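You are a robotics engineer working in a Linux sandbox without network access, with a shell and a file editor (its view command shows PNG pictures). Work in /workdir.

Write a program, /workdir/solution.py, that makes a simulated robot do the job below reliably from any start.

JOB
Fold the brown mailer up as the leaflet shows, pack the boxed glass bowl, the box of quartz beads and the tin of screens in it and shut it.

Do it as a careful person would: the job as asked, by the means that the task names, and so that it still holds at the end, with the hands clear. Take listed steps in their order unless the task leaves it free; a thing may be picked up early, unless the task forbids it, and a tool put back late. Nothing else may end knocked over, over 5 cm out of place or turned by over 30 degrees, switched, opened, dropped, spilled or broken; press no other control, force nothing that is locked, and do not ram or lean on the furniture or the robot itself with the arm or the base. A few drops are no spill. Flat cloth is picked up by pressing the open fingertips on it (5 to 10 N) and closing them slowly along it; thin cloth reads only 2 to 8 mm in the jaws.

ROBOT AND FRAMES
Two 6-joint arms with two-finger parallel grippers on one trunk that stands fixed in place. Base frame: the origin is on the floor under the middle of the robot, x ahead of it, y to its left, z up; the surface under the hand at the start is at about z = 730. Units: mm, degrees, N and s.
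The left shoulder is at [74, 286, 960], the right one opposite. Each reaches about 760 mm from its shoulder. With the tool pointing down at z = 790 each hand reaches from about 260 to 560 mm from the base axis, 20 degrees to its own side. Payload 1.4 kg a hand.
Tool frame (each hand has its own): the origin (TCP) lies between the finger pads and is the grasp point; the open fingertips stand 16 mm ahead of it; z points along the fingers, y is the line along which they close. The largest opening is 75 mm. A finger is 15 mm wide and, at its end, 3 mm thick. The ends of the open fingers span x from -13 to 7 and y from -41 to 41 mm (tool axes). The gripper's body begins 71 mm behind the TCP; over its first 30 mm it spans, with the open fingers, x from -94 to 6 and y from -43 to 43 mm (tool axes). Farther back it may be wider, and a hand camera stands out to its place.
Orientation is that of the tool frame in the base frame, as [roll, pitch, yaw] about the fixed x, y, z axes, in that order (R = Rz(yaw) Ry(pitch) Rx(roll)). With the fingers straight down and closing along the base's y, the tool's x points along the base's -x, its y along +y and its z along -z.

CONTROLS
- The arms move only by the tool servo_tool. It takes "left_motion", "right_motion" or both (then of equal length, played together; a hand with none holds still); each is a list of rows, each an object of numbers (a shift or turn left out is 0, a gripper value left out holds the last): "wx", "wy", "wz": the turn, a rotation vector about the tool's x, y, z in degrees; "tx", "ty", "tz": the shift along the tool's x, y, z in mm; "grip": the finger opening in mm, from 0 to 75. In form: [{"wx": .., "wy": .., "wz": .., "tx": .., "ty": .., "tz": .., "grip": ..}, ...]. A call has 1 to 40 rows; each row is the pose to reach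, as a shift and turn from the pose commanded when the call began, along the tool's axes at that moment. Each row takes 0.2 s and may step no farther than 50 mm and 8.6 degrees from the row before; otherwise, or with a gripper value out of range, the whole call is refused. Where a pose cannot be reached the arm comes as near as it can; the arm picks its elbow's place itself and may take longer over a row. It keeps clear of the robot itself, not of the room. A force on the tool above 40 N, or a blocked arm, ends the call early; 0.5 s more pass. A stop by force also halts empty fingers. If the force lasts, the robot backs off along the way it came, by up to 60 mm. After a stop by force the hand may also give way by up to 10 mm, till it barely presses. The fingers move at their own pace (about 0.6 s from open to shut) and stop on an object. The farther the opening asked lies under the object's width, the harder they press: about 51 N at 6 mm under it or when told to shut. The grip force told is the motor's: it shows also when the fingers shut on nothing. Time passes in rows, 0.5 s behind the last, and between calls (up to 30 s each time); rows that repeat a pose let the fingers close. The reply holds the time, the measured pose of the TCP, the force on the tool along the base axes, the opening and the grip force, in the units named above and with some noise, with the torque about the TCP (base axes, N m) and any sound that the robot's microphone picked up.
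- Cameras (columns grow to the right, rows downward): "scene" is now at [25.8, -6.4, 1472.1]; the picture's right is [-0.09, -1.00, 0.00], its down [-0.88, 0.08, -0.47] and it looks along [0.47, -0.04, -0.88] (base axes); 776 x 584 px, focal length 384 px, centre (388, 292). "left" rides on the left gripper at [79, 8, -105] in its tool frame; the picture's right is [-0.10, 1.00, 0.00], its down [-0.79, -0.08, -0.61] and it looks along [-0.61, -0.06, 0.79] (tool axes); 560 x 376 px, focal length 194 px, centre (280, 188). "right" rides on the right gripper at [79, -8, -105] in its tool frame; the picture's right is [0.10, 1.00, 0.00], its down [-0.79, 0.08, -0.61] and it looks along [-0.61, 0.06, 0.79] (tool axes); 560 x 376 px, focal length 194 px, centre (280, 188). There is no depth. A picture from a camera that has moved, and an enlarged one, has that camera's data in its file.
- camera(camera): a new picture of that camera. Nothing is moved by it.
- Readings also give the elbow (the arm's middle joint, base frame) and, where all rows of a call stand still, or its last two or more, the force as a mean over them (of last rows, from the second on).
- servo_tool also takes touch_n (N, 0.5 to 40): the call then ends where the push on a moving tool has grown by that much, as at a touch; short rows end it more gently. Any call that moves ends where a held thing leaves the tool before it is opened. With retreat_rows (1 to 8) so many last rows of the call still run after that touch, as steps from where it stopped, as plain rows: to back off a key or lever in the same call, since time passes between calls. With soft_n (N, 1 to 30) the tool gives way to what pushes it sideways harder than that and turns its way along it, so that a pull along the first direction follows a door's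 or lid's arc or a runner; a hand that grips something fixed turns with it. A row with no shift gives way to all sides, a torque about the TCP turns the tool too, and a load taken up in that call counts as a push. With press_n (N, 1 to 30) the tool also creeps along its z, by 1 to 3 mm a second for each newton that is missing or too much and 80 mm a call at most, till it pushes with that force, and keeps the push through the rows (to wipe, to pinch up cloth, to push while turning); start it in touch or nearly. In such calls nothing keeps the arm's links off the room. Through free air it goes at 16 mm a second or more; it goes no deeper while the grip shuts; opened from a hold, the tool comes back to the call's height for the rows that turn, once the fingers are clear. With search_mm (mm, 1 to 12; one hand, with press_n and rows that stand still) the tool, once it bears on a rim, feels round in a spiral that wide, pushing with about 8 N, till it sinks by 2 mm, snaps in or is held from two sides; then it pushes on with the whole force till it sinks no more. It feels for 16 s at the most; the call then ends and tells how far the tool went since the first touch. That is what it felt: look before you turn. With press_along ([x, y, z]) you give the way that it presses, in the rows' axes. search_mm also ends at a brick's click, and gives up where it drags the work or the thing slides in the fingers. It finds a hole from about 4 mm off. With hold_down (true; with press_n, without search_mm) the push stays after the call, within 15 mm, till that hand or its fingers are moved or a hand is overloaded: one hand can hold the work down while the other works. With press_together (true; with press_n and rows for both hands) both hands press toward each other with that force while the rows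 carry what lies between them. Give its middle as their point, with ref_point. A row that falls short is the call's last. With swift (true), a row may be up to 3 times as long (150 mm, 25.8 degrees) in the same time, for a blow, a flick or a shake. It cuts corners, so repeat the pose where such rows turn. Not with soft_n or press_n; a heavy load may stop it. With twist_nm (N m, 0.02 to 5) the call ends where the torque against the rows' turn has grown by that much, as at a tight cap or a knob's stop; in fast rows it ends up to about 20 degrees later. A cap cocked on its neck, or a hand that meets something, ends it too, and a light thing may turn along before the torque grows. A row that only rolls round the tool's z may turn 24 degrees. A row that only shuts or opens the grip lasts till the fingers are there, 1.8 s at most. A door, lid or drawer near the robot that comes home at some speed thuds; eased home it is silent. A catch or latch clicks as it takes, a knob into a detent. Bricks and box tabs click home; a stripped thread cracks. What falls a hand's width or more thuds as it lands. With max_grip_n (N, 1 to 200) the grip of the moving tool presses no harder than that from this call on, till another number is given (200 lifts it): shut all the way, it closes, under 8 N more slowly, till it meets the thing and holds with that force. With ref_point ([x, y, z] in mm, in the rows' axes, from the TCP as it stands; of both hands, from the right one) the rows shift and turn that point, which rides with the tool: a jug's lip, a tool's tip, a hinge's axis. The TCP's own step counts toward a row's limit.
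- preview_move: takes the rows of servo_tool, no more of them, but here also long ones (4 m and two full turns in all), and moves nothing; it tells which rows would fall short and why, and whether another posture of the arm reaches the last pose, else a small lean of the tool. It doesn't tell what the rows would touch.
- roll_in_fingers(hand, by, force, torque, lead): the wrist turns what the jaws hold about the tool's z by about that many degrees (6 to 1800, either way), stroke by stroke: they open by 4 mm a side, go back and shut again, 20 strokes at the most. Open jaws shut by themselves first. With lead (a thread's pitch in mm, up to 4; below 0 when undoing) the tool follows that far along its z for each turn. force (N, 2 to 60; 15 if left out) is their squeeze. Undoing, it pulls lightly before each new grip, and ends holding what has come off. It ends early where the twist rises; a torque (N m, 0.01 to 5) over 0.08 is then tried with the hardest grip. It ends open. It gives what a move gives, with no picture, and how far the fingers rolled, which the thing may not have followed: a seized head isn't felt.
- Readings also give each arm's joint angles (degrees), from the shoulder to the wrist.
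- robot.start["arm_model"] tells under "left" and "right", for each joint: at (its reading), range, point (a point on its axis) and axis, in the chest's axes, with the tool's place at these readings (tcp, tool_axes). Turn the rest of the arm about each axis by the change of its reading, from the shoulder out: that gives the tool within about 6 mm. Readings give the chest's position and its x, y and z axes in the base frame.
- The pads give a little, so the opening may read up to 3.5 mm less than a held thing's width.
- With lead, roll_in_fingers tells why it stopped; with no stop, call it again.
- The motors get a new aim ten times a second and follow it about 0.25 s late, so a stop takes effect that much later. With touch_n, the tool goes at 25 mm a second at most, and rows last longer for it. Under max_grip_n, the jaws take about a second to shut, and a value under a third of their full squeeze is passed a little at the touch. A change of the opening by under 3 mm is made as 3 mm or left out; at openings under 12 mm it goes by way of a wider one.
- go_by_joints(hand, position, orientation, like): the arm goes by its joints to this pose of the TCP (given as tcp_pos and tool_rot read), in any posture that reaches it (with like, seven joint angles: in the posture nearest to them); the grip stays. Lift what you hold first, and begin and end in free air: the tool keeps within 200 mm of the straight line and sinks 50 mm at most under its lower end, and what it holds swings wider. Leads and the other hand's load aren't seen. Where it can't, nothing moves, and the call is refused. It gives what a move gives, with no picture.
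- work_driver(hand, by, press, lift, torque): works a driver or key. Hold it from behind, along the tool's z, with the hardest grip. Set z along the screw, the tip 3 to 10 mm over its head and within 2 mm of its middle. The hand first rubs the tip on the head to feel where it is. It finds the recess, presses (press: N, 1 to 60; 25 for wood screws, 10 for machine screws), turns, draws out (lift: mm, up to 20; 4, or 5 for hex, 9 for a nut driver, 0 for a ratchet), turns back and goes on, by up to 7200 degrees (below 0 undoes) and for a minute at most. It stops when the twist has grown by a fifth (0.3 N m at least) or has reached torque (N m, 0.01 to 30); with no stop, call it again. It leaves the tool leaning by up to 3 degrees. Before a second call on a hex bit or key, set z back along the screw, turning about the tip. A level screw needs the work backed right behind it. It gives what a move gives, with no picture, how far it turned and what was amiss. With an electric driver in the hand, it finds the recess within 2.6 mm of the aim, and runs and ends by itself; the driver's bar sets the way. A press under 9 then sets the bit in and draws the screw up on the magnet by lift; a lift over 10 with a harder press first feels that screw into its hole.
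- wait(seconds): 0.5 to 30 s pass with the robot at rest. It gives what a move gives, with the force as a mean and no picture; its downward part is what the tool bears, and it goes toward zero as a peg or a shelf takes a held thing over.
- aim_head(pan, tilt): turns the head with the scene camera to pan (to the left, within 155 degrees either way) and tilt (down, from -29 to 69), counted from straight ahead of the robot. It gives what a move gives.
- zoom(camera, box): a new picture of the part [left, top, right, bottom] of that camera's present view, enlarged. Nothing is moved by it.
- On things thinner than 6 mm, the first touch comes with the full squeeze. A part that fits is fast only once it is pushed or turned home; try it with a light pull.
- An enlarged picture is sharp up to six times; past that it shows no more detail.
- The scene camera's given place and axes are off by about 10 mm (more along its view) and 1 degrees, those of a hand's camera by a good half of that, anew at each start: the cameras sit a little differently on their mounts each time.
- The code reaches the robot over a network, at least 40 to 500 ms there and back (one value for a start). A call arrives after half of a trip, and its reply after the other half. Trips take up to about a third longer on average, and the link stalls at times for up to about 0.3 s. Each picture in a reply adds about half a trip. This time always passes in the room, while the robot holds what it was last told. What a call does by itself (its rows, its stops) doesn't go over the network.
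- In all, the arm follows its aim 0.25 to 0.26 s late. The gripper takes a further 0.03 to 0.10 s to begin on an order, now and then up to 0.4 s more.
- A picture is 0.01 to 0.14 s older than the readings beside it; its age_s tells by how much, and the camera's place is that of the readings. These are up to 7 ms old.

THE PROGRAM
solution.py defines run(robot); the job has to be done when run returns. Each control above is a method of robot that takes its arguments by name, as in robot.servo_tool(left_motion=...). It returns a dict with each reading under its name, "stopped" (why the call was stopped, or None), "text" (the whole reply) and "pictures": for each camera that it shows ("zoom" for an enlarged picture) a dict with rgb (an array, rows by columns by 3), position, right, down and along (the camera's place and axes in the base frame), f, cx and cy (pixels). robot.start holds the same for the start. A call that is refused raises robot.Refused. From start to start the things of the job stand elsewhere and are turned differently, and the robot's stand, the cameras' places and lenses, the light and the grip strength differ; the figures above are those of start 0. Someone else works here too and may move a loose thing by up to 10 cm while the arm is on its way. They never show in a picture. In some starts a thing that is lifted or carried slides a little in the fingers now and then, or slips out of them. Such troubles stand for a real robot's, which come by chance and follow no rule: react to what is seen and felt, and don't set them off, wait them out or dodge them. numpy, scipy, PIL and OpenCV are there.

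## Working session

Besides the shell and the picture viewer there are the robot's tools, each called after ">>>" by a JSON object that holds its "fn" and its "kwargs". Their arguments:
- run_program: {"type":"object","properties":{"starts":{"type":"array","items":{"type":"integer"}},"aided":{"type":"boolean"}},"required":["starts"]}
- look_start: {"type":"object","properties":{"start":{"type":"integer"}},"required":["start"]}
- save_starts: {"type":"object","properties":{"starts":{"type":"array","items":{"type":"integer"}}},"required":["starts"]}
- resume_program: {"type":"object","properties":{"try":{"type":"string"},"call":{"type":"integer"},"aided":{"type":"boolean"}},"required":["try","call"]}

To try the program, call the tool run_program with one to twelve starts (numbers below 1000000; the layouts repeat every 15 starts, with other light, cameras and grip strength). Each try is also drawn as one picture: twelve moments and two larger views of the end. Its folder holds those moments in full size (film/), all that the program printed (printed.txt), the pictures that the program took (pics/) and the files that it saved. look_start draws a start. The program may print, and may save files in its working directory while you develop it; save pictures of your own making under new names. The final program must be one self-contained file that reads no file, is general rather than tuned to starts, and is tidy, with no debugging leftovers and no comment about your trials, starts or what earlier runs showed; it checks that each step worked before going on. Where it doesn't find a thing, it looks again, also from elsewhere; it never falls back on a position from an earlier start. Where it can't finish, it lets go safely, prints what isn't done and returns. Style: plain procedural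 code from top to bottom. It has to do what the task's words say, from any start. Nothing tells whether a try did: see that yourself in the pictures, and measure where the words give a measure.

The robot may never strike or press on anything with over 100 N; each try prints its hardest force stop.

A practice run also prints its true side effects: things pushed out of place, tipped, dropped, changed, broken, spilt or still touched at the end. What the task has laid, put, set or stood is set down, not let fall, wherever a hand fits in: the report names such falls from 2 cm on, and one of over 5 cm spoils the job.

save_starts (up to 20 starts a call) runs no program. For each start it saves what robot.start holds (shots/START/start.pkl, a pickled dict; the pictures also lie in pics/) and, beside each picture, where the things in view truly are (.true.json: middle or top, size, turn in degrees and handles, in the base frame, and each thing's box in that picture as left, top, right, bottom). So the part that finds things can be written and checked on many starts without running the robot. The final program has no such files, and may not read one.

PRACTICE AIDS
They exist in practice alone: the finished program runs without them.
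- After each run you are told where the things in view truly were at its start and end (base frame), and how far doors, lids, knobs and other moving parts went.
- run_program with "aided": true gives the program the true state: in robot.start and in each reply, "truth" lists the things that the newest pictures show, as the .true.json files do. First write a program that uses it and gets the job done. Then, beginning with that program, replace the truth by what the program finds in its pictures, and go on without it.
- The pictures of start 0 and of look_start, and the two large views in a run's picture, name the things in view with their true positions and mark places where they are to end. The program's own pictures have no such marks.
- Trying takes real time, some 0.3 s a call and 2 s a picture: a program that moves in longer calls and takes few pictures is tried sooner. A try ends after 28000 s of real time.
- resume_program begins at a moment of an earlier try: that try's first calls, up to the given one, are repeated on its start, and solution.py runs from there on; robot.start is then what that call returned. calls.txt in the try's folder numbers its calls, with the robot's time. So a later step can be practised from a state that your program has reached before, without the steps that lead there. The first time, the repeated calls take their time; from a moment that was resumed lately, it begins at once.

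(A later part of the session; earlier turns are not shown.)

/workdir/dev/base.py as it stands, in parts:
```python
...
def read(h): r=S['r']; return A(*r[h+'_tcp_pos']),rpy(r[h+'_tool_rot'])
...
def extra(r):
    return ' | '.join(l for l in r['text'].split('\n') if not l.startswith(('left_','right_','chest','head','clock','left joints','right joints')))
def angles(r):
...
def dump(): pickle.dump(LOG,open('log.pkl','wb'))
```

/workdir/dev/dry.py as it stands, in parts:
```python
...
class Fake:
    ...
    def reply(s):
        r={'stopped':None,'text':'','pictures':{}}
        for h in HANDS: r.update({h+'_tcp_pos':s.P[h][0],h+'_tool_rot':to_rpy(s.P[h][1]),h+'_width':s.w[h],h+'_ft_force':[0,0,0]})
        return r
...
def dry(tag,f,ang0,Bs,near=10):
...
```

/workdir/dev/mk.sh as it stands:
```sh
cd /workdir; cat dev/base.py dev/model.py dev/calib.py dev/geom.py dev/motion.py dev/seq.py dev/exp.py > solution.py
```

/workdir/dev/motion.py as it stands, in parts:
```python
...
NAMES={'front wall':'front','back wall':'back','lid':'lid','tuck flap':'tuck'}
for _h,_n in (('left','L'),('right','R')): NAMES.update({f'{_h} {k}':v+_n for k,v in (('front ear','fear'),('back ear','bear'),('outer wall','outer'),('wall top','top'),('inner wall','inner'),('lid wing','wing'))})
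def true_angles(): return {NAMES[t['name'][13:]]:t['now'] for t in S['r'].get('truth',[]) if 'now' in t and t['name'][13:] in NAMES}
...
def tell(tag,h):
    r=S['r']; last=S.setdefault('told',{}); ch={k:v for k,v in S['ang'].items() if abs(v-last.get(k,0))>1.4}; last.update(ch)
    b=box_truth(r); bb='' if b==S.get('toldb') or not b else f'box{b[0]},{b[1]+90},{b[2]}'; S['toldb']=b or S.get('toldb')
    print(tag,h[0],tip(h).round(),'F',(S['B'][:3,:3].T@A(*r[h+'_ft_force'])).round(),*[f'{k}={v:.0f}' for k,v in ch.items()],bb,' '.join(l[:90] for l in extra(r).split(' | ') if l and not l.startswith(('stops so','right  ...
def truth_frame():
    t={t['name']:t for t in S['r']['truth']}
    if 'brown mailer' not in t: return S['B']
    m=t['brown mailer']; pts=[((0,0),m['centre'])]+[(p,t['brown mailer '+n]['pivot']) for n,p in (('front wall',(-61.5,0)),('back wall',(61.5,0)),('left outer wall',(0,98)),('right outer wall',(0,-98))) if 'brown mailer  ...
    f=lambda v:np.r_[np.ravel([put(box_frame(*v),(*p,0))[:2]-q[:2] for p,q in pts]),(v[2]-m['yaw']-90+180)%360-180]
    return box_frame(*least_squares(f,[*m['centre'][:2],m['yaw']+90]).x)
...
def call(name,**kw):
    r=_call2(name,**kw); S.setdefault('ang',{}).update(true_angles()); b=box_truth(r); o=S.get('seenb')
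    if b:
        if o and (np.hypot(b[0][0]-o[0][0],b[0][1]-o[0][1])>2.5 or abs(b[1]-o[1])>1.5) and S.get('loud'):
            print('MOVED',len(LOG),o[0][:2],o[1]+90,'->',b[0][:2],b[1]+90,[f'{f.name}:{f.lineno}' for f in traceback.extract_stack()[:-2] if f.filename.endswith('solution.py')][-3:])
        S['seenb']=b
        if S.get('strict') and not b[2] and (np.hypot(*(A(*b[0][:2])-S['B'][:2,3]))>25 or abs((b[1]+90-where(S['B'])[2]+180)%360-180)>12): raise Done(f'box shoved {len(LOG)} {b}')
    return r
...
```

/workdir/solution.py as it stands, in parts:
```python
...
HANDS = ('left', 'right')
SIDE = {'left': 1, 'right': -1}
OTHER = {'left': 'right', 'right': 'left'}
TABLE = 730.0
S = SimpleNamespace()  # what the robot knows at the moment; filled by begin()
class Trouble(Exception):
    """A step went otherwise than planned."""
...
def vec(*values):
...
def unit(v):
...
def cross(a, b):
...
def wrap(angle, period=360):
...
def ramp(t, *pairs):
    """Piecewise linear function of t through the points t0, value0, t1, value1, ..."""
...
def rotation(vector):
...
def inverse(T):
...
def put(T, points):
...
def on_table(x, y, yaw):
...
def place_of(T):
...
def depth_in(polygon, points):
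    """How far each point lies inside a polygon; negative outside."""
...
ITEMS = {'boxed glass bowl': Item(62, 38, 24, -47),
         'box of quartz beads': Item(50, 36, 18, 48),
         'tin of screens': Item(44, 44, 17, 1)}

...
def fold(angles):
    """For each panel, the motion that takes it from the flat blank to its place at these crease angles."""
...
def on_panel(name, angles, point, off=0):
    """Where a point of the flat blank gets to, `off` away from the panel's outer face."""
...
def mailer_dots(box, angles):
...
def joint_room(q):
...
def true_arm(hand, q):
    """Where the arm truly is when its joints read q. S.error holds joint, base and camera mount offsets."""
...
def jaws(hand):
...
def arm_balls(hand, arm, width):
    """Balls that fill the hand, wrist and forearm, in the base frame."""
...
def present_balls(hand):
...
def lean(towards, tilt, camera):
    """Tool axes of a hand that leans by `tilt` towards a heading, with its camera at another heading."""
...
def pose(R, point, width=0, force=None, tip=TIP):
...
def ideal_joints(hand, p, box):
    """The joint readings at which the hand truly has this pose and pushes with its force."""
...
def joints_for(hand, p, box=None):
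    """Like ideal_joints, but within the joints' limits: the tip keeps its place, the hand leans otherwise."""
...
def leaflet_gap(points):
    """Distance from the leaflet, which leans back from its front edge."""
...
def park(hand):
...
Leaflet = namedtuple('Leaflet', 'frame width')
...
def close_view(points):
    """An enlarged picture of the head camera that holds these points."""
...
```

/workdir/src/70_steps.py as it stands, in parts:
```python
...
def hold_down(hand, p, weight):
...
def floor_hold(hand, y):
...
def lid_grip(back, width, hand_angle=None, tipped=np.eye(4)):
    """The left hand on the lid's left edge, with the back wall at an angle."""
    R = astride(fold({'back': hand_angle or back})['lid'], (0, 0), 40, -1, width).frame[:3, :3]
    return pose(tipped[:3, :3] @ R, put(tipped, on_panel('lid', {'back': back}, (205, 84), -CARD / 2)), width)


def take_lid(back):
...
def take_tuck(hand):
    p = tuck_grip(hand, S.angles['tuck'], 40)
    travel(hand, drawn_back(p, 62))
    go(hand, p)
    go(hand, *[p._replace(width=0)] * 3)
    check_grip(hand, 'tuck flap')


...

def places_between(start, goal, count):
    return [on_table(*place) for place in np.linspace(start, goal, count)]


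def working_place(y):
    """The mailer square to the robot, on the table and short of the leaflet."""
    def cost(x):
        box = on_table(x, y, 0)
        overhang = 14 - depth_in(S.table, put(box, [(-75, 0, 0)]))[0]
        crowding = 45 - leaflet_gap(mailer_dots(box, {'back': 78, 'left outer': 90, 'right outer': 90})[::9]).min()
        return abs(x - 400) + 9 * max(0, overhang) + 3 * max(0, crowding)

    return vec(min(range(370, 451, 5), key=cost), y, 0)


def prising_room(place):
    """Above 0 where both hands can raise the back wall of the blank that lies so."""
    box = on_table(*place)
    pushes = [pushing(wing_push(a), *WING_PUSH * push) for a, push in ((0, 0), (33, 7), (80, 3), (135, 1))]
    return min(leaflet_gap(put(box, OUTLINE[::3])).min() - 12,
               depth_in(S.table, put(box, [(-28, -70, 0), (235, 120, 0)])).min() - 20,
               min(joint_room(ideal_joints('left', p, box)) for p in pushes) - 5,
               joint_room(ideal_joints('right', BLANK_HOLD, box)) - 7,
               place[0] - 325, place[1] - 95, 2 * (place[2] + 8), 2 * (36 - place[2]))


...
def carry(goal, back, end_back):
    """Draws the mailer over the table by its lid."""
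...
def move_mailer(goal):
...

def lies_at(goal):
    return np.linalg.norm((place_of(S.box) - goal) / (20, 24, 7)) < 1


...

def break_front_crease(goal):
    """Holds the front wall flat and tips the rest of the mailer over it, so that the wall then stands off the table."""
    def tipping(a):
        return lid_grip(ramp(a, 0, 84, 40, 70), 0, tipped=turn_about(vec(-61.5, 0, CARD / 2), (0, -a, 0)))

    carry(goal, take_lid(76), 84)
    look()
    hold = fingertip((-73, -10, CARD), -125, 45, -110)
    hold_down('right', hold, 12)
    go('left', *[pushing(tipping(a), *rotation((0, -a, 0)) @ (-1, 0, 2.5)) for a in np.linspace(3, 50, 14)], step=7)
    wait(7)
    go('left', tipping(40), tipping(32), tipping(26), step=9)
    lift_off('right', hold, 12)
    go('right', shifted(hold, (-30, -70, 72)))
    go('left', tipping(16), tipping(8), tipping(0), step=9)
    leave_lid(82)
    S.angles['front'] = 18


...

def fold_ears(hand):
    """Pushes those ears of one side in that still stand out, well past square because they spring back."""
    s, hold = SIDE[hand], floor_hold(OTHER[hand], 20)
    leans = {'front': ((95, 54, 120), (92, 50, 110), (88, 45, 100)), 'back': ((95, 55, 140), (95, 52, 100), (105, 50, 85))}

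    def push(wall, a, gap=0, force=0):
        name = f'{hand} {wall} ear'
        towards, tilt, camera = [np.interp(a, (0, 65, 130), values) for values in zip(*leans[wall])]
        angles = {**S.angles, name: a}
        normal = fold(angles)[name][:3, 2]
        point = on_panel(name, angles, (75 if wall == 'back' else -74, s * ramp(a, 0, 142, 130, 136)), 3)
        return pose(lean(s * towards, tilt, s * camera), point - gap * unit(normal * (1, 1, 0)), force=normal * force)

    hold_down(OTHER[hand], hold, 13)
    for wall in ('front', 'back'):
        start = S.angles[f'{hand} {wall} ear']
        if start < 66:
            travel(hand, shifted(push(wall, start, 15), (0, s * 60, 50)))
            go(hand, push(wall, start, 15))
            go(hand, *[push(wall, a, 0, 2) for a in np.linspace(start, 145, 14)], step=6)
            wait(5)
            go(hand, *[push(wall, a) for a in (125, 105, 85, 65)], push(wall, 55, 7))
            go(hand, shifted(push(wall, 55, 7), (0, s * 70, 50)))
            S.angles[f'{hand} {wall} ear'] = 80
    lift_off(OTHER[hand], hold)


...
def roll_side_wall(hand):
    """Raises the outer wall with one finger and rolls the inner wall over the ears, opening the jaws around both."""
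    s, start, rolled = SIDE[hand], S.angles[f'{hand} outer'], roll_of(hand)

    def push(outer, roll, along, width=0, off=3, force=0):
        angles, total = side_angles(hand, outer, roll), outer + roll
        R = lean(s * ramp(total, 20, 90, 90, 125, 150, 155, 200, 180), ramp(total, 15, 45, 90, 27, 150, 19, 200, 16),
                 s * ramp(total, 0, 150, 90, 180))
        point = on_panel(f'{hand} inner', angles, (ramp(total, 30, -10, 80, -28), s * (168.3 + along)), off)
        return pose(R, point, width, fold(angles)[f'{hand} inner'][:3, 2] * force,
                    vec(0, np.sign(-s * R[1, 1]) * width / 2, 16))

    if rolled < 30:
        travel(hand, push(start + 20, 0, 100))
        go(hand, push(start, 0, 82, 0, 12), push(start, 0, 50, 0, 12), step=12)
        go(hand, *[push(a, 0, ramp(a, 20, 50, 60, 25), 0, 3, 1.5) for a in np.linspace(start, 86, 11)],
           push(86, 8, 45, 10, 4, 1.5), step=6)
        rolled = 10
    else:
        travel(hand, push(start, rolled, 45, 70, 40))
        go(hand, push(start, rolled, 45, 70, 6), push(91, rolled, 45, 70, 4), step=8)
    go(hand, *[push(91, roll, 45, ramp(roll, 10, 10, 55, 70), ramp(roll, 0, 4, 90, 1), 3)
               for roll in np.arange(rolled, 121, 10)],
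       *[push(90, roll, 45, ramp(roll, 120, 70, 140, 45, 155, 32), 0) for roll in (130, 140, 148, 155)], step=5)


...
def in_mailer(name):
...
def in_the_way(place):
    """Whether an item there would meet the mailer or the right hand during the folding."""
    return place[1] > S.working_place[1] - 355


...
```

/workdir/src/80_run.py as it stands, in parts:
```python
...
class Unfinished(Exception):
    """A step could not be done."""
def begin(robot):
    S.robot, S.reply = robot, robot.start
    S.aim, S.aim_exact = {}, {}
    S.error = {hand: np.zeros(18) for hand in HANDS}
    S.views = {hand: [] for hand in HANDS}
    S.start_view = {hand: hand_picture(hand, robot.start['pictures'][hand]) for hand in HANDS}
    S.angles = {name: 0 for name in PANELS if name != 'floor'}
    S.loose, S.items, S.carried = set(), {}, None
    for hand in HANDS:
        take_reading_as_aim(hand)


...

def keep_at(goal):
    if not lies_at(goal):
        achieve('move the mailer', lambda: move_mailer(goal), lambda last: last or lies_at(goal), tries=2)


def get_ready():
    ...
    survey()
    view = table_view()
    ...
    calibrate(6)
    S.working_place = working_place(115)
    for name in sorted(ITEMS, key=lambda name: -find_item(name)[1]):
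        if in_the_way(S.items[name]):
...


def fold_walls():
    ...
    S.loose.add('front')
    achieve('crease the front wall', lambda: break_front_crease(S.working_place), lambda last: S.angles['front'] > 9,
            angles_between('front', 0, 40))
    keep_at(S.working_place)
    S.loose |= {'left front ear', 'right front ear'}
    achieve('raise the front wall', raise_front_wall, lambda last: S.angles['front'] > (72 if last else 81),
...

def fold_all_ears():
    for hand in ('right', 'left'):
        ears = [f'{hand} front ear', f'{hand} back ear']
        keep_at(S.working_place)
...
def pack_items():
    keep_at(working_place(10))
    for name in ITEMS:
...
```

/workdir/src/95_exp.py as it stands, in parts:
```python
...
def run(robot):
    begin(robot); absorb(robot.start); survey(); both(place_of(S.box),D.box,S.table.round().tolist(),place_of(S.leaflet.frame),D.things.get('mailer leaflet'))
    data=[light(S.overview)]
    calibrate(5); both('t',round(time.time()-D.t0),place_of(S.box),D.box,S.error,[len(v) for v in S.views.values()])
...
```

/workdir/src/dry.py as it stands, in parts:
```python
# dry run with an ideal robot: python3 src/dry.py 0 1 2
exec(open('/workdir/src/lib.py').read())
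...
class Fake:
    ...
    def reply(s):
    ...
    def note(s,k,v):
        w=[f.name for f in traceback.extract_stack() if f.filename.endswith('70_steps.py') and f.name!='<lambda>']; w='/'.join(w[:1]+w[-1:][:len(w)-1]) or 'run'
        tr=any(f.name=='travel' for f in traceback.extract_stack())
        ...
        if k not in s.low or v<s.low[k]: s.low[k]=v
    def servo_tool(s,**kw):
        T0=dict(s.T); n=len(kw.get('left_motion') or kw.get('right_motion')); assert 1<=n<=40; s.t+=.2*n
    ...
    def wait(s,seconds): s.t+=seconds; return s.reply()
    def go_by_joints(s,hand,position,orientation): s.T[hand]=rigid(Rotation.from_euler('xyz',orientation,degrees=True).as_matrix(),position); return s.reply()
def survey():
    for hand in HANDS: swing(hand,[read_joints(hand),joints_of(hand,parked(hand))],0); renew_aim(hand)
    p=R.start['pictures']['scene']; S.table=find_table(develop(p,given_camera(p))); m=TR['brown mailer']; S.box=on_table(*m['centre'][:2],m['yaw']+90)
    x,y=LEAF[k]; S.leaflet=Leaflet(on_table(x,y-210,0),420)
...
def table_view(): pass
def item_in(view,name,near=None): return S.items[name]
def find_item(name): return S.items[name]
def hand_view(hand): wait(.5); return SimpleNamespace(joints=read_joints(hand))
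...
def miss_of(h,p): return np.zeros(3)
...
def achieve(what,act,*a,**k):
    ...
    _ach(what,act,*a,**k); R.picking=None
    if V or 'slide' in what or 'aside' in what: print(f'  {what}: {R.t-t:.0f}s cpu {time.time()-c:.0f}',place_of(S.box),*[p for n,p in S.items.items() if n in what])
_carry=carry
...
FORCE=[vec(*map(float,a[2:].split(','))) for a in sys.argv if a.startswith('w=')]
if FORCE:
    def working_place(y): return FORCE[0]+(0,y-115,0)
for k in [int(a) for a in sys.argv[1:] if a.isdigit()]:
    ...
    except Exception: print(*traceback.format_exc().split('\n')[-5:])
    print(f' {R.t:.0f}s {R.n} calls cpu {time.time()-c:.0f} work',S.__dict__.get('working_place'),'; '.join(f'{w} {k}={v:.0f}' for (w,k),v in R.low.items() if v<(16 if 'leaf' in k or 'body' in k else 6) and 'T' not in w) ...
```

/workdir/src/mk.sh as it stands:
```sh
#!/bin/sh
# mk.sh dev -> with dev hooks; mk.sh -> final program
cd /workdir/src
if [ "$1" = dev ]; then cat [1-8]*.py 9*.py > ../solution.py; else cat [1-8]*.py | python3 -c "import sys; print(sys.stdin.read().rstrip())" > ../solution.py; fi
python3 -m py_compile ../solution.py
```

```bash
cd /workdir; python3 - <<'EOF'
s=open('src/70_steps.py').read()
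a=s.index('def working_place(y):'); b=s.index('def prising_room(place):')
s=s[:a]+'''def leaflet_room(place, poses):
    """How far the mailer that lies so, and the right arm in these poses, stay from the leaflet."""
    box = on_table(*place)
    arms = [arm_balls('right', true_arm('right', joints_for('right', p, box)), p.width) for p in poses]
    return min([leaflet_gap(mailer_dots(box, S.angles)[::9]).min()]
               + [(leaflet_gap(balls[:, :3]) - balls[:, 3]).min() for balls in arms])


def working_place(wanted, poses=()):
    """The place nearest to the wanted one that lies on the table and short of the leaflet."""
    def cost(place):
        overhang = 14 - depth_in(S.table, put(on_table(*place), [(-75, 0, 0)]))[0]
        return (np.linalg.norm((place - wanted) * (1, 1, 2)) + 9 * max(0, overhang)
                + 5 * max(0, 20 - leaflet_room(place, poses)))

    return min((wanted + (x, 0, yaw) for x in range(-40, 41, 5) for yaw in (0, -4, -8, -12)), key=cost)


'''+s[b:]
s=s.replace("def places_between(","FOLDING_PLACE, PACKING_PLACE = vec(405, 115, 0), vec(415, 10, 0)\n\n\ndef places_between(")
s=s.replace('''def lies_at(goal):
    return np.linalg.norm((place_of(S.box) - goal) / (20, 24, 7)) < 1
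''','''def lies_at(goal, poses):
    now = place_of(S.box)
    return np.linalg.norm((now - goal) / (17, 24, 7)) < 1 and leaflet_room(now, poses) > 10
''')
s=s.replace("def break_front_crease(goal):","def break_front_crease():").replace("carry(goal, take_lid(76), 84)","carry(working_place(FOLDING_PLACE), take_lid(76), 84)")
a=s.index('def fold_ears(hand):'); b=s.index("    hold_down(OTHER[hand], hold, 13)\n    for wall in")
s=s[:a]+'''def ear_push(hand, wall, a, gap=0, force=0):
    """The fingertips low on the outer face of an ear that stands at an angle."""
    s, name = SIDE[hand], f'{hand} {wall} ear'
    leans = {'front': ((95, 54, 120), (92, 50, 110), (88, 45, 100)),
             'back': ((95, 55, 140), (95, 52, 100), (105, 50, 85))}
    towards, tilt, camera = [np.interp(a, (0, 65, 130), values) for values in zip(*leans[wall])]
    angles = {**S.angles, name: a}
    normal = fold(angles)[name][:3, 2]
    point = on_panel(name, angles, (75 if wall == 'back' else -74, s * ramp(a, 0, 142, 130, 136)), 3)
    return pose(lean(s * towards, tilt, s * camera), point - gap * unit(normal * (1, 1, 0)), force=normal * force)


def fold_ears(hand):
    """Pushes those ears of one side in that still stand out, well past square because they spring back."""
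    s, hold, push = SIDE[hand], floor_hold(OTHER[hand], 20), functools.partial(ear_push, hand)
'''+s[b:]
s=s.replace("place[1] > S.working_place[1] - 355","place[1] > FOLDING_PLACE[1] - 355")
open('src/70_steps.py','w').write(s)

s=open('src/80_run.py').read()
s=s.replace('''def keep_at(goal):
    if not lies_at(goal):
        achieve('move the mailer', lambda: move_mailer(goal), lambda last: last or lies_at(goal), tries=2)
''','''def keep_at(wanted, poses=()):
    goal = working_place(wanted, poses)
    if not lies_at(goal, poses):
        achieve('move the mailer', lambda: move_mailer(goal), lambda last: last or lies_at(goal, poses), tries=2)
''')
s=s.replace("    S.working_place = working_place(115)\n","")
s=s.replace("lambda: break_front_crease(S.working_place),","break_front_crease,")
s=s.replace("""        keep_at(S.working_place)
        S.loose |= set(ears)""","""        keep_at(FOLDING_PLACE, [ear_push(hand, 'back', a, 15) for a in (0, 30, 60) if hand == 'right'])
        S.loose |= set(ears)""")
s=s.replace("keep_at(S.working_place)","keep_at(FOLDING_PLACE)").replace("keep_at(working_place(10))","keep_at(PACKING_PLACE)")
open('src/80_run.py','w').write(s)

s=open('src/60_look.py').read()
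a=s.index('def find_item(name):')
s=s[:a]+'''def hides(hand, point):
    balls, eye = present_balls(hand), (S.scene_error @ S.overview.given)[:3, 3]
    return (np.linalg.norm(np.cross(balls[:, :3] - eye, unit(point - eye)), axis=1) - balls[:, 3]).min() < 32


def find_item(name):
    """Looks for an item where it lay, then all over the table, then with the hands out of the way."""
    for attempt in range(4):
        if attempt == 2:
            for hand in HANDS:
                park(hand)
        place = S.items.get(name) if attempt == 0 else item_in(table_view(), name)
        for _ in range(2):
            if place is not None:
                near, middle = place, vec(*place[:2], TABLE + 15)
                for hand in HANDS:
                    if hides(hand, middle):
                        park(hand)
                place = item_in(close_view(middle + [(110, 110, 0), (-110, -110, 0)]), name, near)
                if place is not None and np.linalg.norm((place - near)[:2]) < 25:
                    S.items[name] = place
                    return place
    raise Trouble(f'the {name} is not in sight')
'''
open('src/60_look.py','w').write(s)
s=open('src/dry.py').read()
s=s.replace("    def working_place(y): return FORCE[0]+(0,y-115,0)","    FOLDING_PLACE=FORCE[0]").replace(" work',S.__dict__.get('working_place'),","',").replace("'slide' in what or 'aside' in what","'move' in what")
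open('src/dry.py','w').write(s)
EOF
cat > src/90_dev.py <<'EOF'
# ================================================================ DEV ONLY
import pickle, time, traceback, sys, builtins, copy
DEV_LINE=sys._getframe().f_lineno
np.set_printoptions(precision=1,suppress=True,linewidth=200)
cv2.setNumThreads(1)
D=SimpleNamespace(n=0,ang={},box=None,told={},toldb=None,log=open('log.txt','w'),t0=time.time(),things={},T0=np.eye(4),looks=0,views=[],skip=None,brief=[],help=True,aided=False,stop=None)
def log(*a): builtins.print(*a,file=D.log,flush=True)
def print(*a): log('PRINT',D.n,*a); D.brief.append(' '.join(map(str,a))[:130])
NAMES={'front wall':'front','back wall':'back','lid':'lid','tuck flap':'tuck'}
for _h in HANDS: NAMES.update({f'{_h} {k}':f'{_h} {v}' for k,v in (('front ear','front ear'),('back ear','back ear'),('outer wall','outer'),('wall top','top'),('inner wall','inner'),('lid wing','wing'))})
def short(n): return n[0].upper()+''.join(w[0] for w in n.split()[1:]) if ' ' in n else n
def absorb(r):
    t={t['name']:t for t in r.get('truth',[])}; D.aided|=bool(t)
    D.ang.update({NAMES[k[13:]]:v['now'] for k,v in t.items() if 'now' in v and k[13:] in NAMES})
    if 'brown mailer' in t:
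        m=t['brown mailer']; pts=[((0,0),m['centre'])]+[(p,t['brown mailer '+n]['pivot']) for n,p in (('front wall',(-61.5,0)),('back wall',(61.5,0)),('left outer wall',(0,98)),('right outer wall',(0,-98))) if 'brown mailer '+n in t]
        y=m['yaw']+90; R=rotation((0,0,y))[:2,:2]; c=np.mean([np.array(q[:2])-R@p for p,q in pts],0)
        if len(pts)>3:
            a=np.array([p for p,q in pts],float); b=np.array([q[:2] for p,q in pts],float); a-=a.mean(0); b-=b.mean(0); y2=np.degrees(np.arctan2((a[:,0]*b[:,1]-a[:,1]*b[:,0]).sum(),(a*b).sum())); y+=np.clip(wrap(y2-y),-.5,.5)*.6
        D.box=vec(*c,wrap(y)); D.tilt=m['tilt']
    for n in list(ITEMS)+['mailer leaflet']:
        if n in t:
            p=vec(*t[n]['centre'],t[n]['yaw'],t[n]['tilt']); o=D.things.get(n); D.things[n]=p
            if o is not None and np.linalg.norm((p-o)[:3])>3 and S.__dict__.get('carried')!=n and not(n in S.items and in_mailer(n)): log('THING MOVED',D.n,n,o,p,site())
def world(p): return place_of(D.T0@on_table(*p))
def site(k=3): return '<'.join([f'{f.name}:{f.lineno}' for f in traceback.extract_stack()[::-1] if f.filename.endswith('solution.py') and f.lineno<DEV_LINE and f.name not in ('call','play','go','swing','travel','<lambda>','achieve','run')][:k])
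_call=call
def call(name,**kw):
    try: r=_call(name,**kw)
    except Trouble as e: log('REFUSED',D.n,site(),str(e)[:200]); raise
    D.n+=1; absorb(r)
    ex=[l[:110] for l in r['text'].split('\n') if l and not l.startswith(('left_','right_','chest','head','clock','left joints','right joints','stops so','truth'))]
    if ex and name in('servo_tool','wait','go_by_joints'): log('   !',D.n,*ex)
    if r.get('stopped'): log('STOP',D.n,site(),r['stopped'][:70])
    return r
def state():
    ch={k:v for k,v in D.ang.items() if abs(v-D.told.get(k,0))>1.4}; D.told.update(ch); s=' '.join(f'{short(k)}={v:.0f}' for k,v in ch.items())
    if D.box is not None and (D.toldb is None or np.abs(D.box-D.toldb).max()>1.3): D.toldb=D.box; s+=f' box{world(D.box).round().astype(int)}'+(f't{D.tilt}' if D.tilt else '')
    return s
_go,_travel,_wait=go,travel,wait
def go(hand,*poses,**kw):
    room=min(joint_room(ideal_joints(hand,p,S.box)) for p in poses)
    try: _go(hand,*poses,**kw)
    finally:
        p=poses[-1]; log(D.n,site(1),hand[0],put(p.frame,p.tip).round().astype(int),'e',miss_of(hand,p).round().astype(int),'F',(S.box[:3,:3].T@S.reply[hand+'_ft_force']).round().astype(int),f'w{jaws(hand):.1f}',state(),f'ROOM{room:.0f}' if room<2 else '')
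def travel(hand,p):
    t=time.process_time(); _travel(hand,p); s=state(); t=time.process_time()-t
    if s or t>3: log(D.n,'travel',site(2),hand[0],s,f'{t:.0f}s')
def wait(seconds):
    _wait(seconds); s=state()
    if s: log(D.n,'wait',s)
def keep(name,obj): pickle.dump(obj,open(name+'.pkl','wb'))
_develop=develop
def develop(picture,camera):
    v=_develop(picture,camera); v.raw={k:picture[k] for k in ('rgb','position','right','down','along','f','cx','cy')}; D.views=D.views[-5:]+[v]; return v
def light(v): return dict(raw={**v.raw,'rgb':cv2.imencode('.jpg',v.raw['rgb'],[cv2.IMWRITE_JPEG_QUALITY,97,cv2.IMWRITE_JPEG_SAMPLING_FACTOR,cv2.IMWRITE_JPEG_SAMPLING_FACTOR_444])[1]},camera=v.camera,joints=getattr(v,'joints',None),mount=getattr(v,'mount',None))
def load(d):
    v=develop({**d['raw'],'rgb':cv2.imdecode(d['raw']['rgb'],1)},d['camera']); v.joints,v.mount=d['joints'],d['mount']; return v
def snap():
    s={k:copy.deepcopy(v) for k,v in S.__dict__.items() if k not in('robot','reply','views','start_view','overview','leaflet')}
    s.update(leaflet=tuple(S.leaflet),reply={k:v for k,v in S.reply.items() if k.startswith(HANDS)}); return s
_survey,_fit_errors,_look,_find_item,_achieve,_keep_at,_get_ready,_run,_hand_view=survey,fit_errors,look,find_item,achieve,keep_at,get_ready,run,hand_view
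def survey():
    _survey(); keep('overview',light(S.overview))
    if D.aided: D.T0=S.box@inverse(on_table(*D.box))
    log('SURVEY',place_of(S.box),D.box,'leaflet',put(S.leaflet.frame,(0,S.leaflet.width/2,0)),place_of(S.leaflet.frame)[2].round(),'table',S.table.min(0),S.table.max(0))
def fit_errors():
    B=S.box; t=time.process_time(); _fit_errors(); D.T0=S.box@inverse(B)@D.T0
    log('CALIB',D.n,[len(v) for v in S.views.values()],place_of(S.box),D.box,f'{time.process_time()-t:.0f}s')
def look(guesses=(),hands=()):
    before=snap(); t=time.process_time(); D.views=[]; bad=None
    try: _look(guesses,hands)
    except Trouble as e: bad=e
    t=time.process_time()-t; D.looks+=1; free=sorted(S.loose|{n for g in guesses for n in g})
    keep(f'look{D.looks:02d}',dict(S=before,views=[light(v) for v in D.views[:1+len(hands)]],guesses=guesses,box=world(D.box) if D.aided else None,ang=dict(D.ang),fit=(place_of(S.box),dict(S.angles)),where=site(),what=D.__dict__.get('what')))
    if not D.aided:
        log('LOOK',D.looks,D.n,place_of(S.box),*[f'{short(k)}={S.angles[k]:.0f}' for k in free],f'{t:.0f}s',bad or '')
        if bad: raise bad
        return
    e=place_of(S.box)-world(D.box); ea={k:S.angles[k]-D.ang.get(k,0) for k in S.angles}
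    wrong=bad or np.abs(e/(3.5,3.5,1.7)).max()>1 or any(abs(ea[k])>(4 if k in('front','back','lid') else 7) for k in free)
    log('LOOK',D.looks,D.n,'WRONG' if wrong else 'ok','e',e,*[f'{short(k)}={D.ang.get(k,0):.0f}{v:+.0f}' for k,v in ea.items() if k in free or abs(v)>4],f'{t:.0f}s',bad or '')
    if wrong and D.help: S.box=on_table(*world(D.box)); S.angles.update({k:D.ang.get(k,0) for k in free})
    elif bad: raise bad
def item_err(name,p):
    e=p-world(D.things[name][[0,1,3]]); e[2]=wrap(e[2],180)*(name!='tin of screens'); return e
def find_item(name):
    p=_find_item(name); e=item_err(name,p) if name in D.things else None; log('ITEM',D.n,name,p,e)
    if e is not None and np.abs(e).max()>3.5:
        keep(f'item{D.n}',dict(S=snap(),view=light(D.views[-1]),name=name,true=p-e))
        if D.help: p=S.items[name]=p-e
    return p
_item_in=item_in
def item_in(view,name,near=None):
    p=_item_in(view,name,near)
    if getattr(view,'joints',None) is not None:
        log('HANDITEM',D.n,name,p,item_err(name,p) if p is not None and name in D.things else None); keep(f'hand{D.n}',dict(S=snap(),view=light(view),name=name,near=near,true=world(D.things[name][[0,1,3]]) if name in D.things else None))
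    return p
def keep_at(*a):
    if not D.skip: _keep_at(*a)
def get_ready():
    if not D.skip: _get_ready()
def achieve(what,act,done,*a,**k):
    if D.skip:
        if what!=D.skip[1]: return
        c=pickle.load(open(f'/workdir/runs/{D.skip[0]}/at {what}.pkl','rb')); r=S.reply; S.__dict__.update(c['S']); S.reply=r; S.leaflet=Leaflet(*S.leaflet); D.__dict__.update(c['D']); D.skip=None
        S.overview=load(pickle.load(open(c['ov'],'rb')) if isinstance(c['ov'],str) else c['ov'])
    if what==D.stop: raise Unfinished('(dev stop) '+what)
    keep('at '+what,dict(S=snap(),D={k:D.__dict__[k] for k in('n','ang','box','things','T0','tilt') if k in D.__dict__},ov=light(S.overview)))
    D.what=what; n=[0]; log('STEP',D.n,what,f"clock {S.reply['clock']:.0f} real {time.time()-D.t0:.0f} cpu {time.process_time():.0f}",place_of(S.box))
    def act2(): n[0]+=1; log('TRY',n[0],what); act()
    _achieve(what,act2,done,*a,**k)
    if n[0]>1: D.brief.append(f'{what} x{n[0]}')
def run(robot):
    absorb(robot.start) if False else None
    try: _run(robot)
    except Exception: log(traceback.format_exc()); D.brief.append(traceback.format_exc()[-300:])
    log('END',D.n,f"clock {S.reply['clock']:.0f} real {time.time()-D.t0:.0f} cpu {time.process_time():.0f}",{short(k):round(v) for k,v in D.ang.items()})
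    builtins.print(' | '.join(D.brief[-2:]))
EOF
sed -i '/absorb(robot.start) if False/d' src/90_dev.py
echo "" > src/95_exp.py
sed -i 's/^def find_item(name): return S.items\[name\]/def find_item(name):\n    S.scene_error=np.eye(4); S.overview=SimpleNamespace(given=rigid(shift=(25,0,1472)))\n    for h in HANDS:\n        if hides(h,vec(*S.items[name][:2],745)): park(h); V and print("   park",h,name)\n    return S.items[name]/' src/dry.py
(python3 src/dry.py 1 v > /tmp/d1.txt 2>&1 & python3 src/dry.py 3 7 > /tmp/d2.txt 2>&1; wait); cat /tmp/d1.txt /tmp/d2.txt; df -h /workdir | tail -1
```

```text
== layout 1
  set the tin of screens aside: 28s cpu 1 [407. 173.   4.] [ 425. -260.  150.]
   park right boxed glass bowl
  set the boxed glass bowl aside: 32s cpu 1 [407. 173.   4.] [ 395. -370.    0.]
  raise the back wall: 78s cpu 1 [407. 173.   4.]
  crease the front wall: 60s cpu 1 [405. 115.   0.]
  raise the front wall: 54s cpu 1 [405. 115.   0.]
  move the mailer: 23s cpu 1 [400. 115. -12.]
  fold the right ears in: 59s cpu 1 [400. 115. -12.]
  move the mailer: 24s cpu 1 [405. 115.   0.]
  fold the left ears in: 57s cpu 1 [405. 115.   0.]
  crease the left side wall: 44s cpu 1 [405. 115.   0.]
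  crease the right side wall: 44s cpu 1 [405. 115.   0.]
  lock the right side wall: 78s cpu 1 [405. 115.   0.]
  lock the left side wall: 62s cpu 1 [405. 115.   0.]
  move the mailer: 25s cpu 1 [405.  10.  -4.]
  pack the boxed glass bowl: 32s cpu 2 [405.  10.  -4.] [398.7 -36.7  -4. ]
  pack the box of quartz beads: 33s cpu 2 [405.  10.  -4.] [405.4  58.1 176. ]
   park right tin of screens
  pack the tin of screens: 38s cpu 2 [405.  10.  -4.] [402.1  11.2 -94. ]
  fold the left wing: 65s cpu 1 [405.  10.  -4.]
  fold the right wing: 65s cpu 1 [405.  10.  -4.]
  fold the tuck flap: 46s cpu 1 [405.  10.  -4.]
  shut the lid: 43s cpu 1 [405.  10.  -4.]
The mailer is folded, packed and shut.
 1149s 376 calls cpu 33 fold_ears gap=-0; break_side_crease/hold_down r:leaf=14; break_side_crease/lift_off r:leaf=16; fold_tuck r:body=6
== layout 3
  move the mailer: 25s cpu 1 [420.  10.   0.]
The mailer is folded, packed and shut.
 1181s 386 calls cpu 37 fold_ears gap=2
== layout 7
  move the mailer: 25s cpu 0 [415.  10.   0.]
The mailer is folded, packed and shut.
 1162s 383 calls cpu 36 fold_ears gap=2
/dev/vda        252G  2.0G   80G   3% /
```

```bash
cd /workdir; sh src/mk.sh dev
```

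```text
(no output)
```

>>> {"fn": "run_program", "kwargs": {"starts": [15,16,17,18,19,20,22,23,24,26,27,29], "aided": true}}

```text
start 15: the program ran to its end; ended at 576 s after 260 calls; force stops 0; side effects: none; picture: runs/083_start15/film.png
truly, at the start (base frame, mm): brown mailer middle [441.0, 68.0, 731.0], turned -83.0 degrees; boxed glass bowl middle [322.0, -175.0, 742.0], turned 13.0 degrees; brown mailer inside top [445.0, 68.0, 733.0], turned -83.0 degrees; box of quartz beads middle [299.0, -296.0, 739.0], turned -43.0 degrees; tin of screens middle [421.0, -313.0, 739.0], turned -63.0 degrees; brown mailer front wall middle [349.0, 57.0, 731.0], turned to 0.0 degrees (shut 90.0, open 0.0); brown mailer right front ear middle [364.0, -65.0, 731.0], turned to -0.0 degrees (shut 90.0, open 0.0); brown mailer left front ear middle [336.0, 178.0, 731.0], turned to -0.0 degrees (shut 90.0, open 0.0); brown mailer right inner wall middle [464.0, -130.0, 731.0], turned to 0.0 degrees (shut 90.0, open 0.0); brown mailer right outer wall middle [456.0, -62.0, 731.0], turned to 0.0 degrees (shut 90.0, open 0.0); brown mailer right wall top middle [460.0, -96.0, 731.0], turned to 0.0 degrees (shut 90.0, open 0.0); brown mailer left outer wall middle [426.0, 197.0, 731.0], turned to 0.0 degrees (shut 90.0, open 0.0); brown mailer left wall top middle [422.0, 231.0, 731.0], turned to 0.0 degrees (shut 90.0, open 0.0); brown mailer back wall middle [534.0, 78.0, 731.0], turned to -0.0 degrees (shut 90.0, open 0.0); brown mailer left inner wall middle [418.0, 265.0, 731.0], turned to 0.0 degrees (shut 90.0, open 0.0); mailer leaflet middle [649.0, -285.0, 863.0], turned -90.0 degrees
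truly, at the end (base frame, mm): brown mailer middle [368.0, 131.0, 731.0], turned -71.0 degrees; boxed glass bowl middle [384.0, -419.0, 742.0], turned 1.0 degrees; brown mailer inside top [372.0, 133.0, 733.0], turned -71.0 degrees; box of quartz beads middle [299.0, -296.0, 739.0], turned -43.0 degrees; tin of screens middle [421.0, -313.0, 739.0], turned -63.0 degrees; brown mailer left inner wall middle [303.0, 320.0, 732.0], turned to -0.0 degrees (shut 90.0, open 0.0); brown mailer right inner wall middle [434.0, -57.0, 732.0], turned to -0.0 degrees (shut 90.0, open 0.0); brown mailer left wall top middle [314.0, 287.0, 732.0], turned to 0.1 degrees (shut 90.0, open 0.0); brown mailer right wall top middle [422.0, -24.0, 732.0], turned to -0.0 degrees (shut 90.0, open 0.0); brown mailer left outer wall middle [326.0, 254.0, 732.0], turned to 0.1 degrees (shut 90.0, open 0.0); brown mailer right outer wall middle [411.0, 9.0, 732.0], turned to 0.0 degrees (shut 90.0, open 0.0); brown mailer right front ear middle [322.0, -14.0, 732.0], turned to 0.0 degrees (shut 90.0, open 0.0); brown mailer left front ear middle [242.0, 217.0, 732.0], turned to 0.0 degrees (shut 90.0, open 0.0); brown mailer left back ear middle [415.0, 277.0, 732.0], turned to -0.0 degrees (shut 90.0, open 0.0); brown mailer right back ear middle [495.0, 46.0, 732.0], turned to 0.2 degrees (shut 90.0, open 0.0); brown mailer left lid wing middle [507.0, 297.0, 732.0], turned to 0.6 degrees (shut 90.0, open 0.0)
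truly, parts that move: brown mailer front wall turns from 90 (shut) to 0 (open) degrees: 0 at the start, 0 to 0.2 on the way, 0.2 at the end; brown mailer right front ear turns from 90 (shut) to 0 (open) degrees: -0 at the start, -0 to -0 on the way, 0 at the end; brown mailer left front ear turns from 90 (shut) to 0 (open) degrees: -0 at the start, -0 to 0.1 on the way, 0 at the end; brown mailer right inner wall turns from 90 (shut) to 0 (open) degrees: 0 at the start, 0 to 0 on the way, -0 at the end; brown mailer right outer wall turns from 90 (shut) to 0 (open) degrees: 0 at the start, 0 to 0 on the way, 0 at the end; brown mailer right wall top turns from 90 (shut) to 0 (open) degrees: 0 at the start, 0 to 0 on the way, -0 at the end; brown mailer left outer wall turns from 90 (shut) to 0 (open) degrees: 0 at the start, 0 to 0.1 on the way, 0.1 at the end; brown mailer left wall top turns from 90 (shut) to 0 (open) degrees: 0 at the start, 0 to 0.1 on the way, 0.1 at the end
Not done: could not raise the back wall, nor do what follows it.

start 16: the program ran to its end; ended at 1291 s after 562 calls; force stops 0; side effects: none; picture: runs/083_start16/film.png
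truly, at the start (base frame, mm): brown mailer middle [407.0, 173.0, 731.0], turned -86.0 degrees; boxed glass bowl middle [403.0, -142.0, 742.0], turned -22.0 degrees; brown mailer inside top [411.0, 173.0, 733.0], turned -86.0 degrees; box of quartz beads middle [305.0, -279.0, 739.0], turned -134.0 degrees; tin of screens middle [254.0, -45.0, 739.0], turned -123.0 degrees; brown mailer front wall middle [314.0, 166.0, 731.0], turned to 0.0 degrees (shut 90.0, open 0.0); brown mailer right front ear middle [324.0, 44.0, 731.0], turned to -0.0 degrees (shut 90.0, open 0.0); brown mailer left front ear middle [307.0, 288.0, 731.0], turned to -0.0 degrees (shut 90.0, open 0.0); brown mailer right outer wall middle [417.0, 43.0, 731.0], turned to 0.0 degrees (shut 90.0, open 0.0); brown mailer right inner wall middle [422.0, -26.0, 731.0], turned to 0.0 degrees (shut 90.0, open 0.0); brown mailer left outer wall middle [397.0, 302.0, 731.0], turned to 0.0 degrees (shut 90.0, open 0.0); brown mailer right wall top middle [419.0, 8.0, 731.0], turned to 0.0 degrees (shut 90.0, open 0.0); brown mailer back wall middle [500.0, 179.0, 731.0], turned to -0.0 degrees (shut 90.0, open 0.0); brown mailer left wall top middle [395.0, 337.0, 731.0], turned to 0.0 degrees (shut 90.0, open 0.0); mailer leaflet middle [580.0, -273.0, 863.0], turned -88.0 degrees; brown mailer right back ear middle [507.0, 57.0, 731.0], turned to 0.0 degrees (shut 90.0, open 0.0)
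truly, at the end (base frame, mm): brown mailer middle [394.0, -23.0, 731.0], turned -85.0 degrees; brown mailer left wall top middle [386.0, 72.0, 795.0], turned to 89.7 degrees (shut 90.0, open 0.0); brown mailer right wall top middle [402.0, -118.0, 794.0], turned to 93.1 degrees (shut 90.0, open 0.0); brown mailer left outer wall middle [385.0, 75.0, 763.0], turned to 89.6 degrees (shut 90.0, open 0.0); brown mailer right front ear middle [368.0, -120.0, 762.0], turned to 89.5 degrees (shut 90.0, open 0.0); brown mailer left lid wing middle [386.0, 64.0, 769.0], turned to 90.9 degrees (shut 90.0, open 0.0); brown mailer left inner wall middle [386.0, 68.0, 764.0], turned to 89.7 degrees (shut 90.0, open 0.0); brown mailer right outer wall middle [402.0, -121.0, 763.0], turned to 89.6 degrees (shut 90.0, open 0.0); brown mailer left front ear middle [351.0, 69.0, 762.0], turned to 89.5 degrees (shut 90.0, open 0.0); brown mailer right lid wing middle [402.0, -109.0, 769.0], turned to 91.0 degrees (shut 90.0, open 0.0); brown mailer right inner wall middle [402.0, -114.0, 763.0], turned to 86.2 degrees (shut 90.0, open 0.0); mailer leaflet middle [591.0, -266.0, 863.0], turned -90.0 degrees; brown mailer lid middle [394.0, -23.0, 792.0], turned to 91.0 degrees (shut 90.0, open 0.0); brown mailer front wall middle [332.0, -28.0, 763.0], turned to 89.2 degrees (shut 90.0, open 0.0); brown mailer tuck flap middle [335.0, -28.0, 762.0], turned to 88.6 degrees (shut 90.0, open 0.0); brown mailer back wall middle [454.0, -17.0, 763.0], turned to 91.2 degrees (shut 90.0, open 0.0)
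truly, parts that move: brown mailer front wall turns from 90 (shut) to 0 (open) degrees: 0 at the start, 0 to 147 on the way, 89.2 at the end; brown mailer right front ear turns from 90 (shut) to 0 (open) degrees: -0 at the start, -27.9 to 149.9 on the way, 89.5 at the end; brown mailer left front ear turns from 90 (shut) to 0 (open) degrees: -0 at the start, -27.9 to 149.5 on the way, 89.5 at the end; brown mailer right outer wall turns from 90 (shut) to 0 (open) degrees: 0 at the start, 0 to 90.4 on the way, 89.6 at the end; brown mailer right inner wall turns from 90 (shut) to 0 (open) degrees: 0 at the start, 0 to 112.4 on the way, 86.2 at the end; brown mailer left outer wall turns from 90 (shut) to 0 (open) degrees: 0 at the start, 0 to 90.3 on the way, 89.6 at the end; brown mailer right wall top turns from 90 (shut) to 0 (open) degrees: 0 at the start, -0.1 to 98.9 on the way, 93.1 at the end; brown mailer back wall turns from 90 (shut) to 0 (open) degrees: -0 at the start, -0 to 131.4 on the way, 91.2 at the end
move the mailer x2 | The mailer is folded, packed and shut.

start 17: the program ran to its end; ended at 680 s after 310 calls; force stops 0; side effects: none; picture: runs/083_start17/film.png
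truly, at the start (base frame, mm): brown mailer middle [489.0, 275.0, 731.0], turned -74.0 degrees; boxed glass bowl middle [507.0, -167.0, 742.0], turned 54.0 degrees; brown mailer inside top [493.0, 276.0, 733.0], turned -74.0 degrees; box of quartz beads middle [413.0, -118.0, 739.0], turned -29.0 degrees; tin of screens middle [433.0, 16.0, 739.0], turned 64.0 degrees; brown mailer front wall middle [400.0, 250.0, 731.0], turned to 0.0 degrees (shut 90.0, open 0.0); brown mailer right front ear middle [435.0, 132.0, 731.0], turned to -0.0 degrees (shut 90.0, open 0.0); brown mailer left front ear middle [367.0, 367.0, 731.0], turned to -0.0 degrees (shut 90.0, open 0.0); brown mailer right outer wall middle [525.0, 150.0, 731.0], turned to 0.0 degrees (shut 90.0, open 0.0); brown mailer left outer wall middle [453.0, 400.0, 731.0], turned to 0.0 degrees (shut 90.0, open 0.0); brown mailer right wall top middle [535.0, 117.0, 731.0], turned to 0.0 degrees (shut 90.0, open 0.0); brown mailer left wall top middle [444.0, 434.0, 731.0], turned to 0.0 degrees (shut 90.0, open 0.0); brown mailer right inner wall middle [545.0, 84.0, 731.0], turned to 0.0 degrees (shut 90.0, open 0.0); brown mailer back wall middle [579.0, 301.0, 731.0], turned to -0.0 degrees (shut 90.0, open 0.0); brown mailer left inner wall middle [434.0, 467.0, 731.0], turned to 0.0 degrees (shut 90.0, open 0.0); brown mailer right back ear middle [611.0, 183.0, 731.0], turned to 0.0 degrees (shut 90.0, open 0.0)
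truly, at the end (base frame, mm): brown mailer middle [377.0, 178.0, 731.0], turned -60.0 degrees; brown mailer inside top [380.0, 180.0, 733.0], turned -60.0 degrees; tin of screens middle [399.0, -261.0, 739.0], turned 89.0 degrees; brown mailer left inner wall middle [277.0, 351.0, 732.0], turned to -0.0 degrees (shut 90.0, open 0.0); brown mailer right inner wall middle [476.0, 5.0, 732.0], turned to 0.0 degrees (shut 90.0, open 0.0); brown mailer right wall top middle [459.0, 35.0, 732.0], turned to -0.2 degrees (shut 90.0, open 0.0); brown mailer left wall top middle [294.0, 321.0, 732.0], turned to -0.1 degrees (shut 90.0, open 0.0); brown mailer right outer wall middle [441.0, 65.0, 732.0], turned to 0.1 degrees (shut 90.0, open 0.0); brown mailer left outer wall middle [312.0, 291.0, 732.0], turned to 0.1 degrees (shut 90.0, open 0.0); brown mailer right front ear middle [358.0, 26.0, 732.0], turned to 0.0 degrees (shut 90.0, open 0.0); brown mailer left front ear middle [236.0, 238.0, 732.0], turned to 0.2 degrees (shut 90.0, open 0.0); brown mailer left back ear middle [395.0, 330.0, 732.0], turned to 0.2 degrees (shut 90.0, open 0.0); brown mailer right back ear middle [517.0, 118.0, 732.0], turned to 0.2 degrees (shut 90.0, open 0.0); mailer leaflet middle [692.0, -168.0, 863.0], turned -87.0 degrees; brown mailer front wall middle [296.0, 132.0, 732.0], turned to 0.1 degrees (shut 90.0, open 0.0); brown mailer left lid wing middle [482.0, 366.0, 732.0], turned to 0.7 degrees (shut 90.0, open 0.0)
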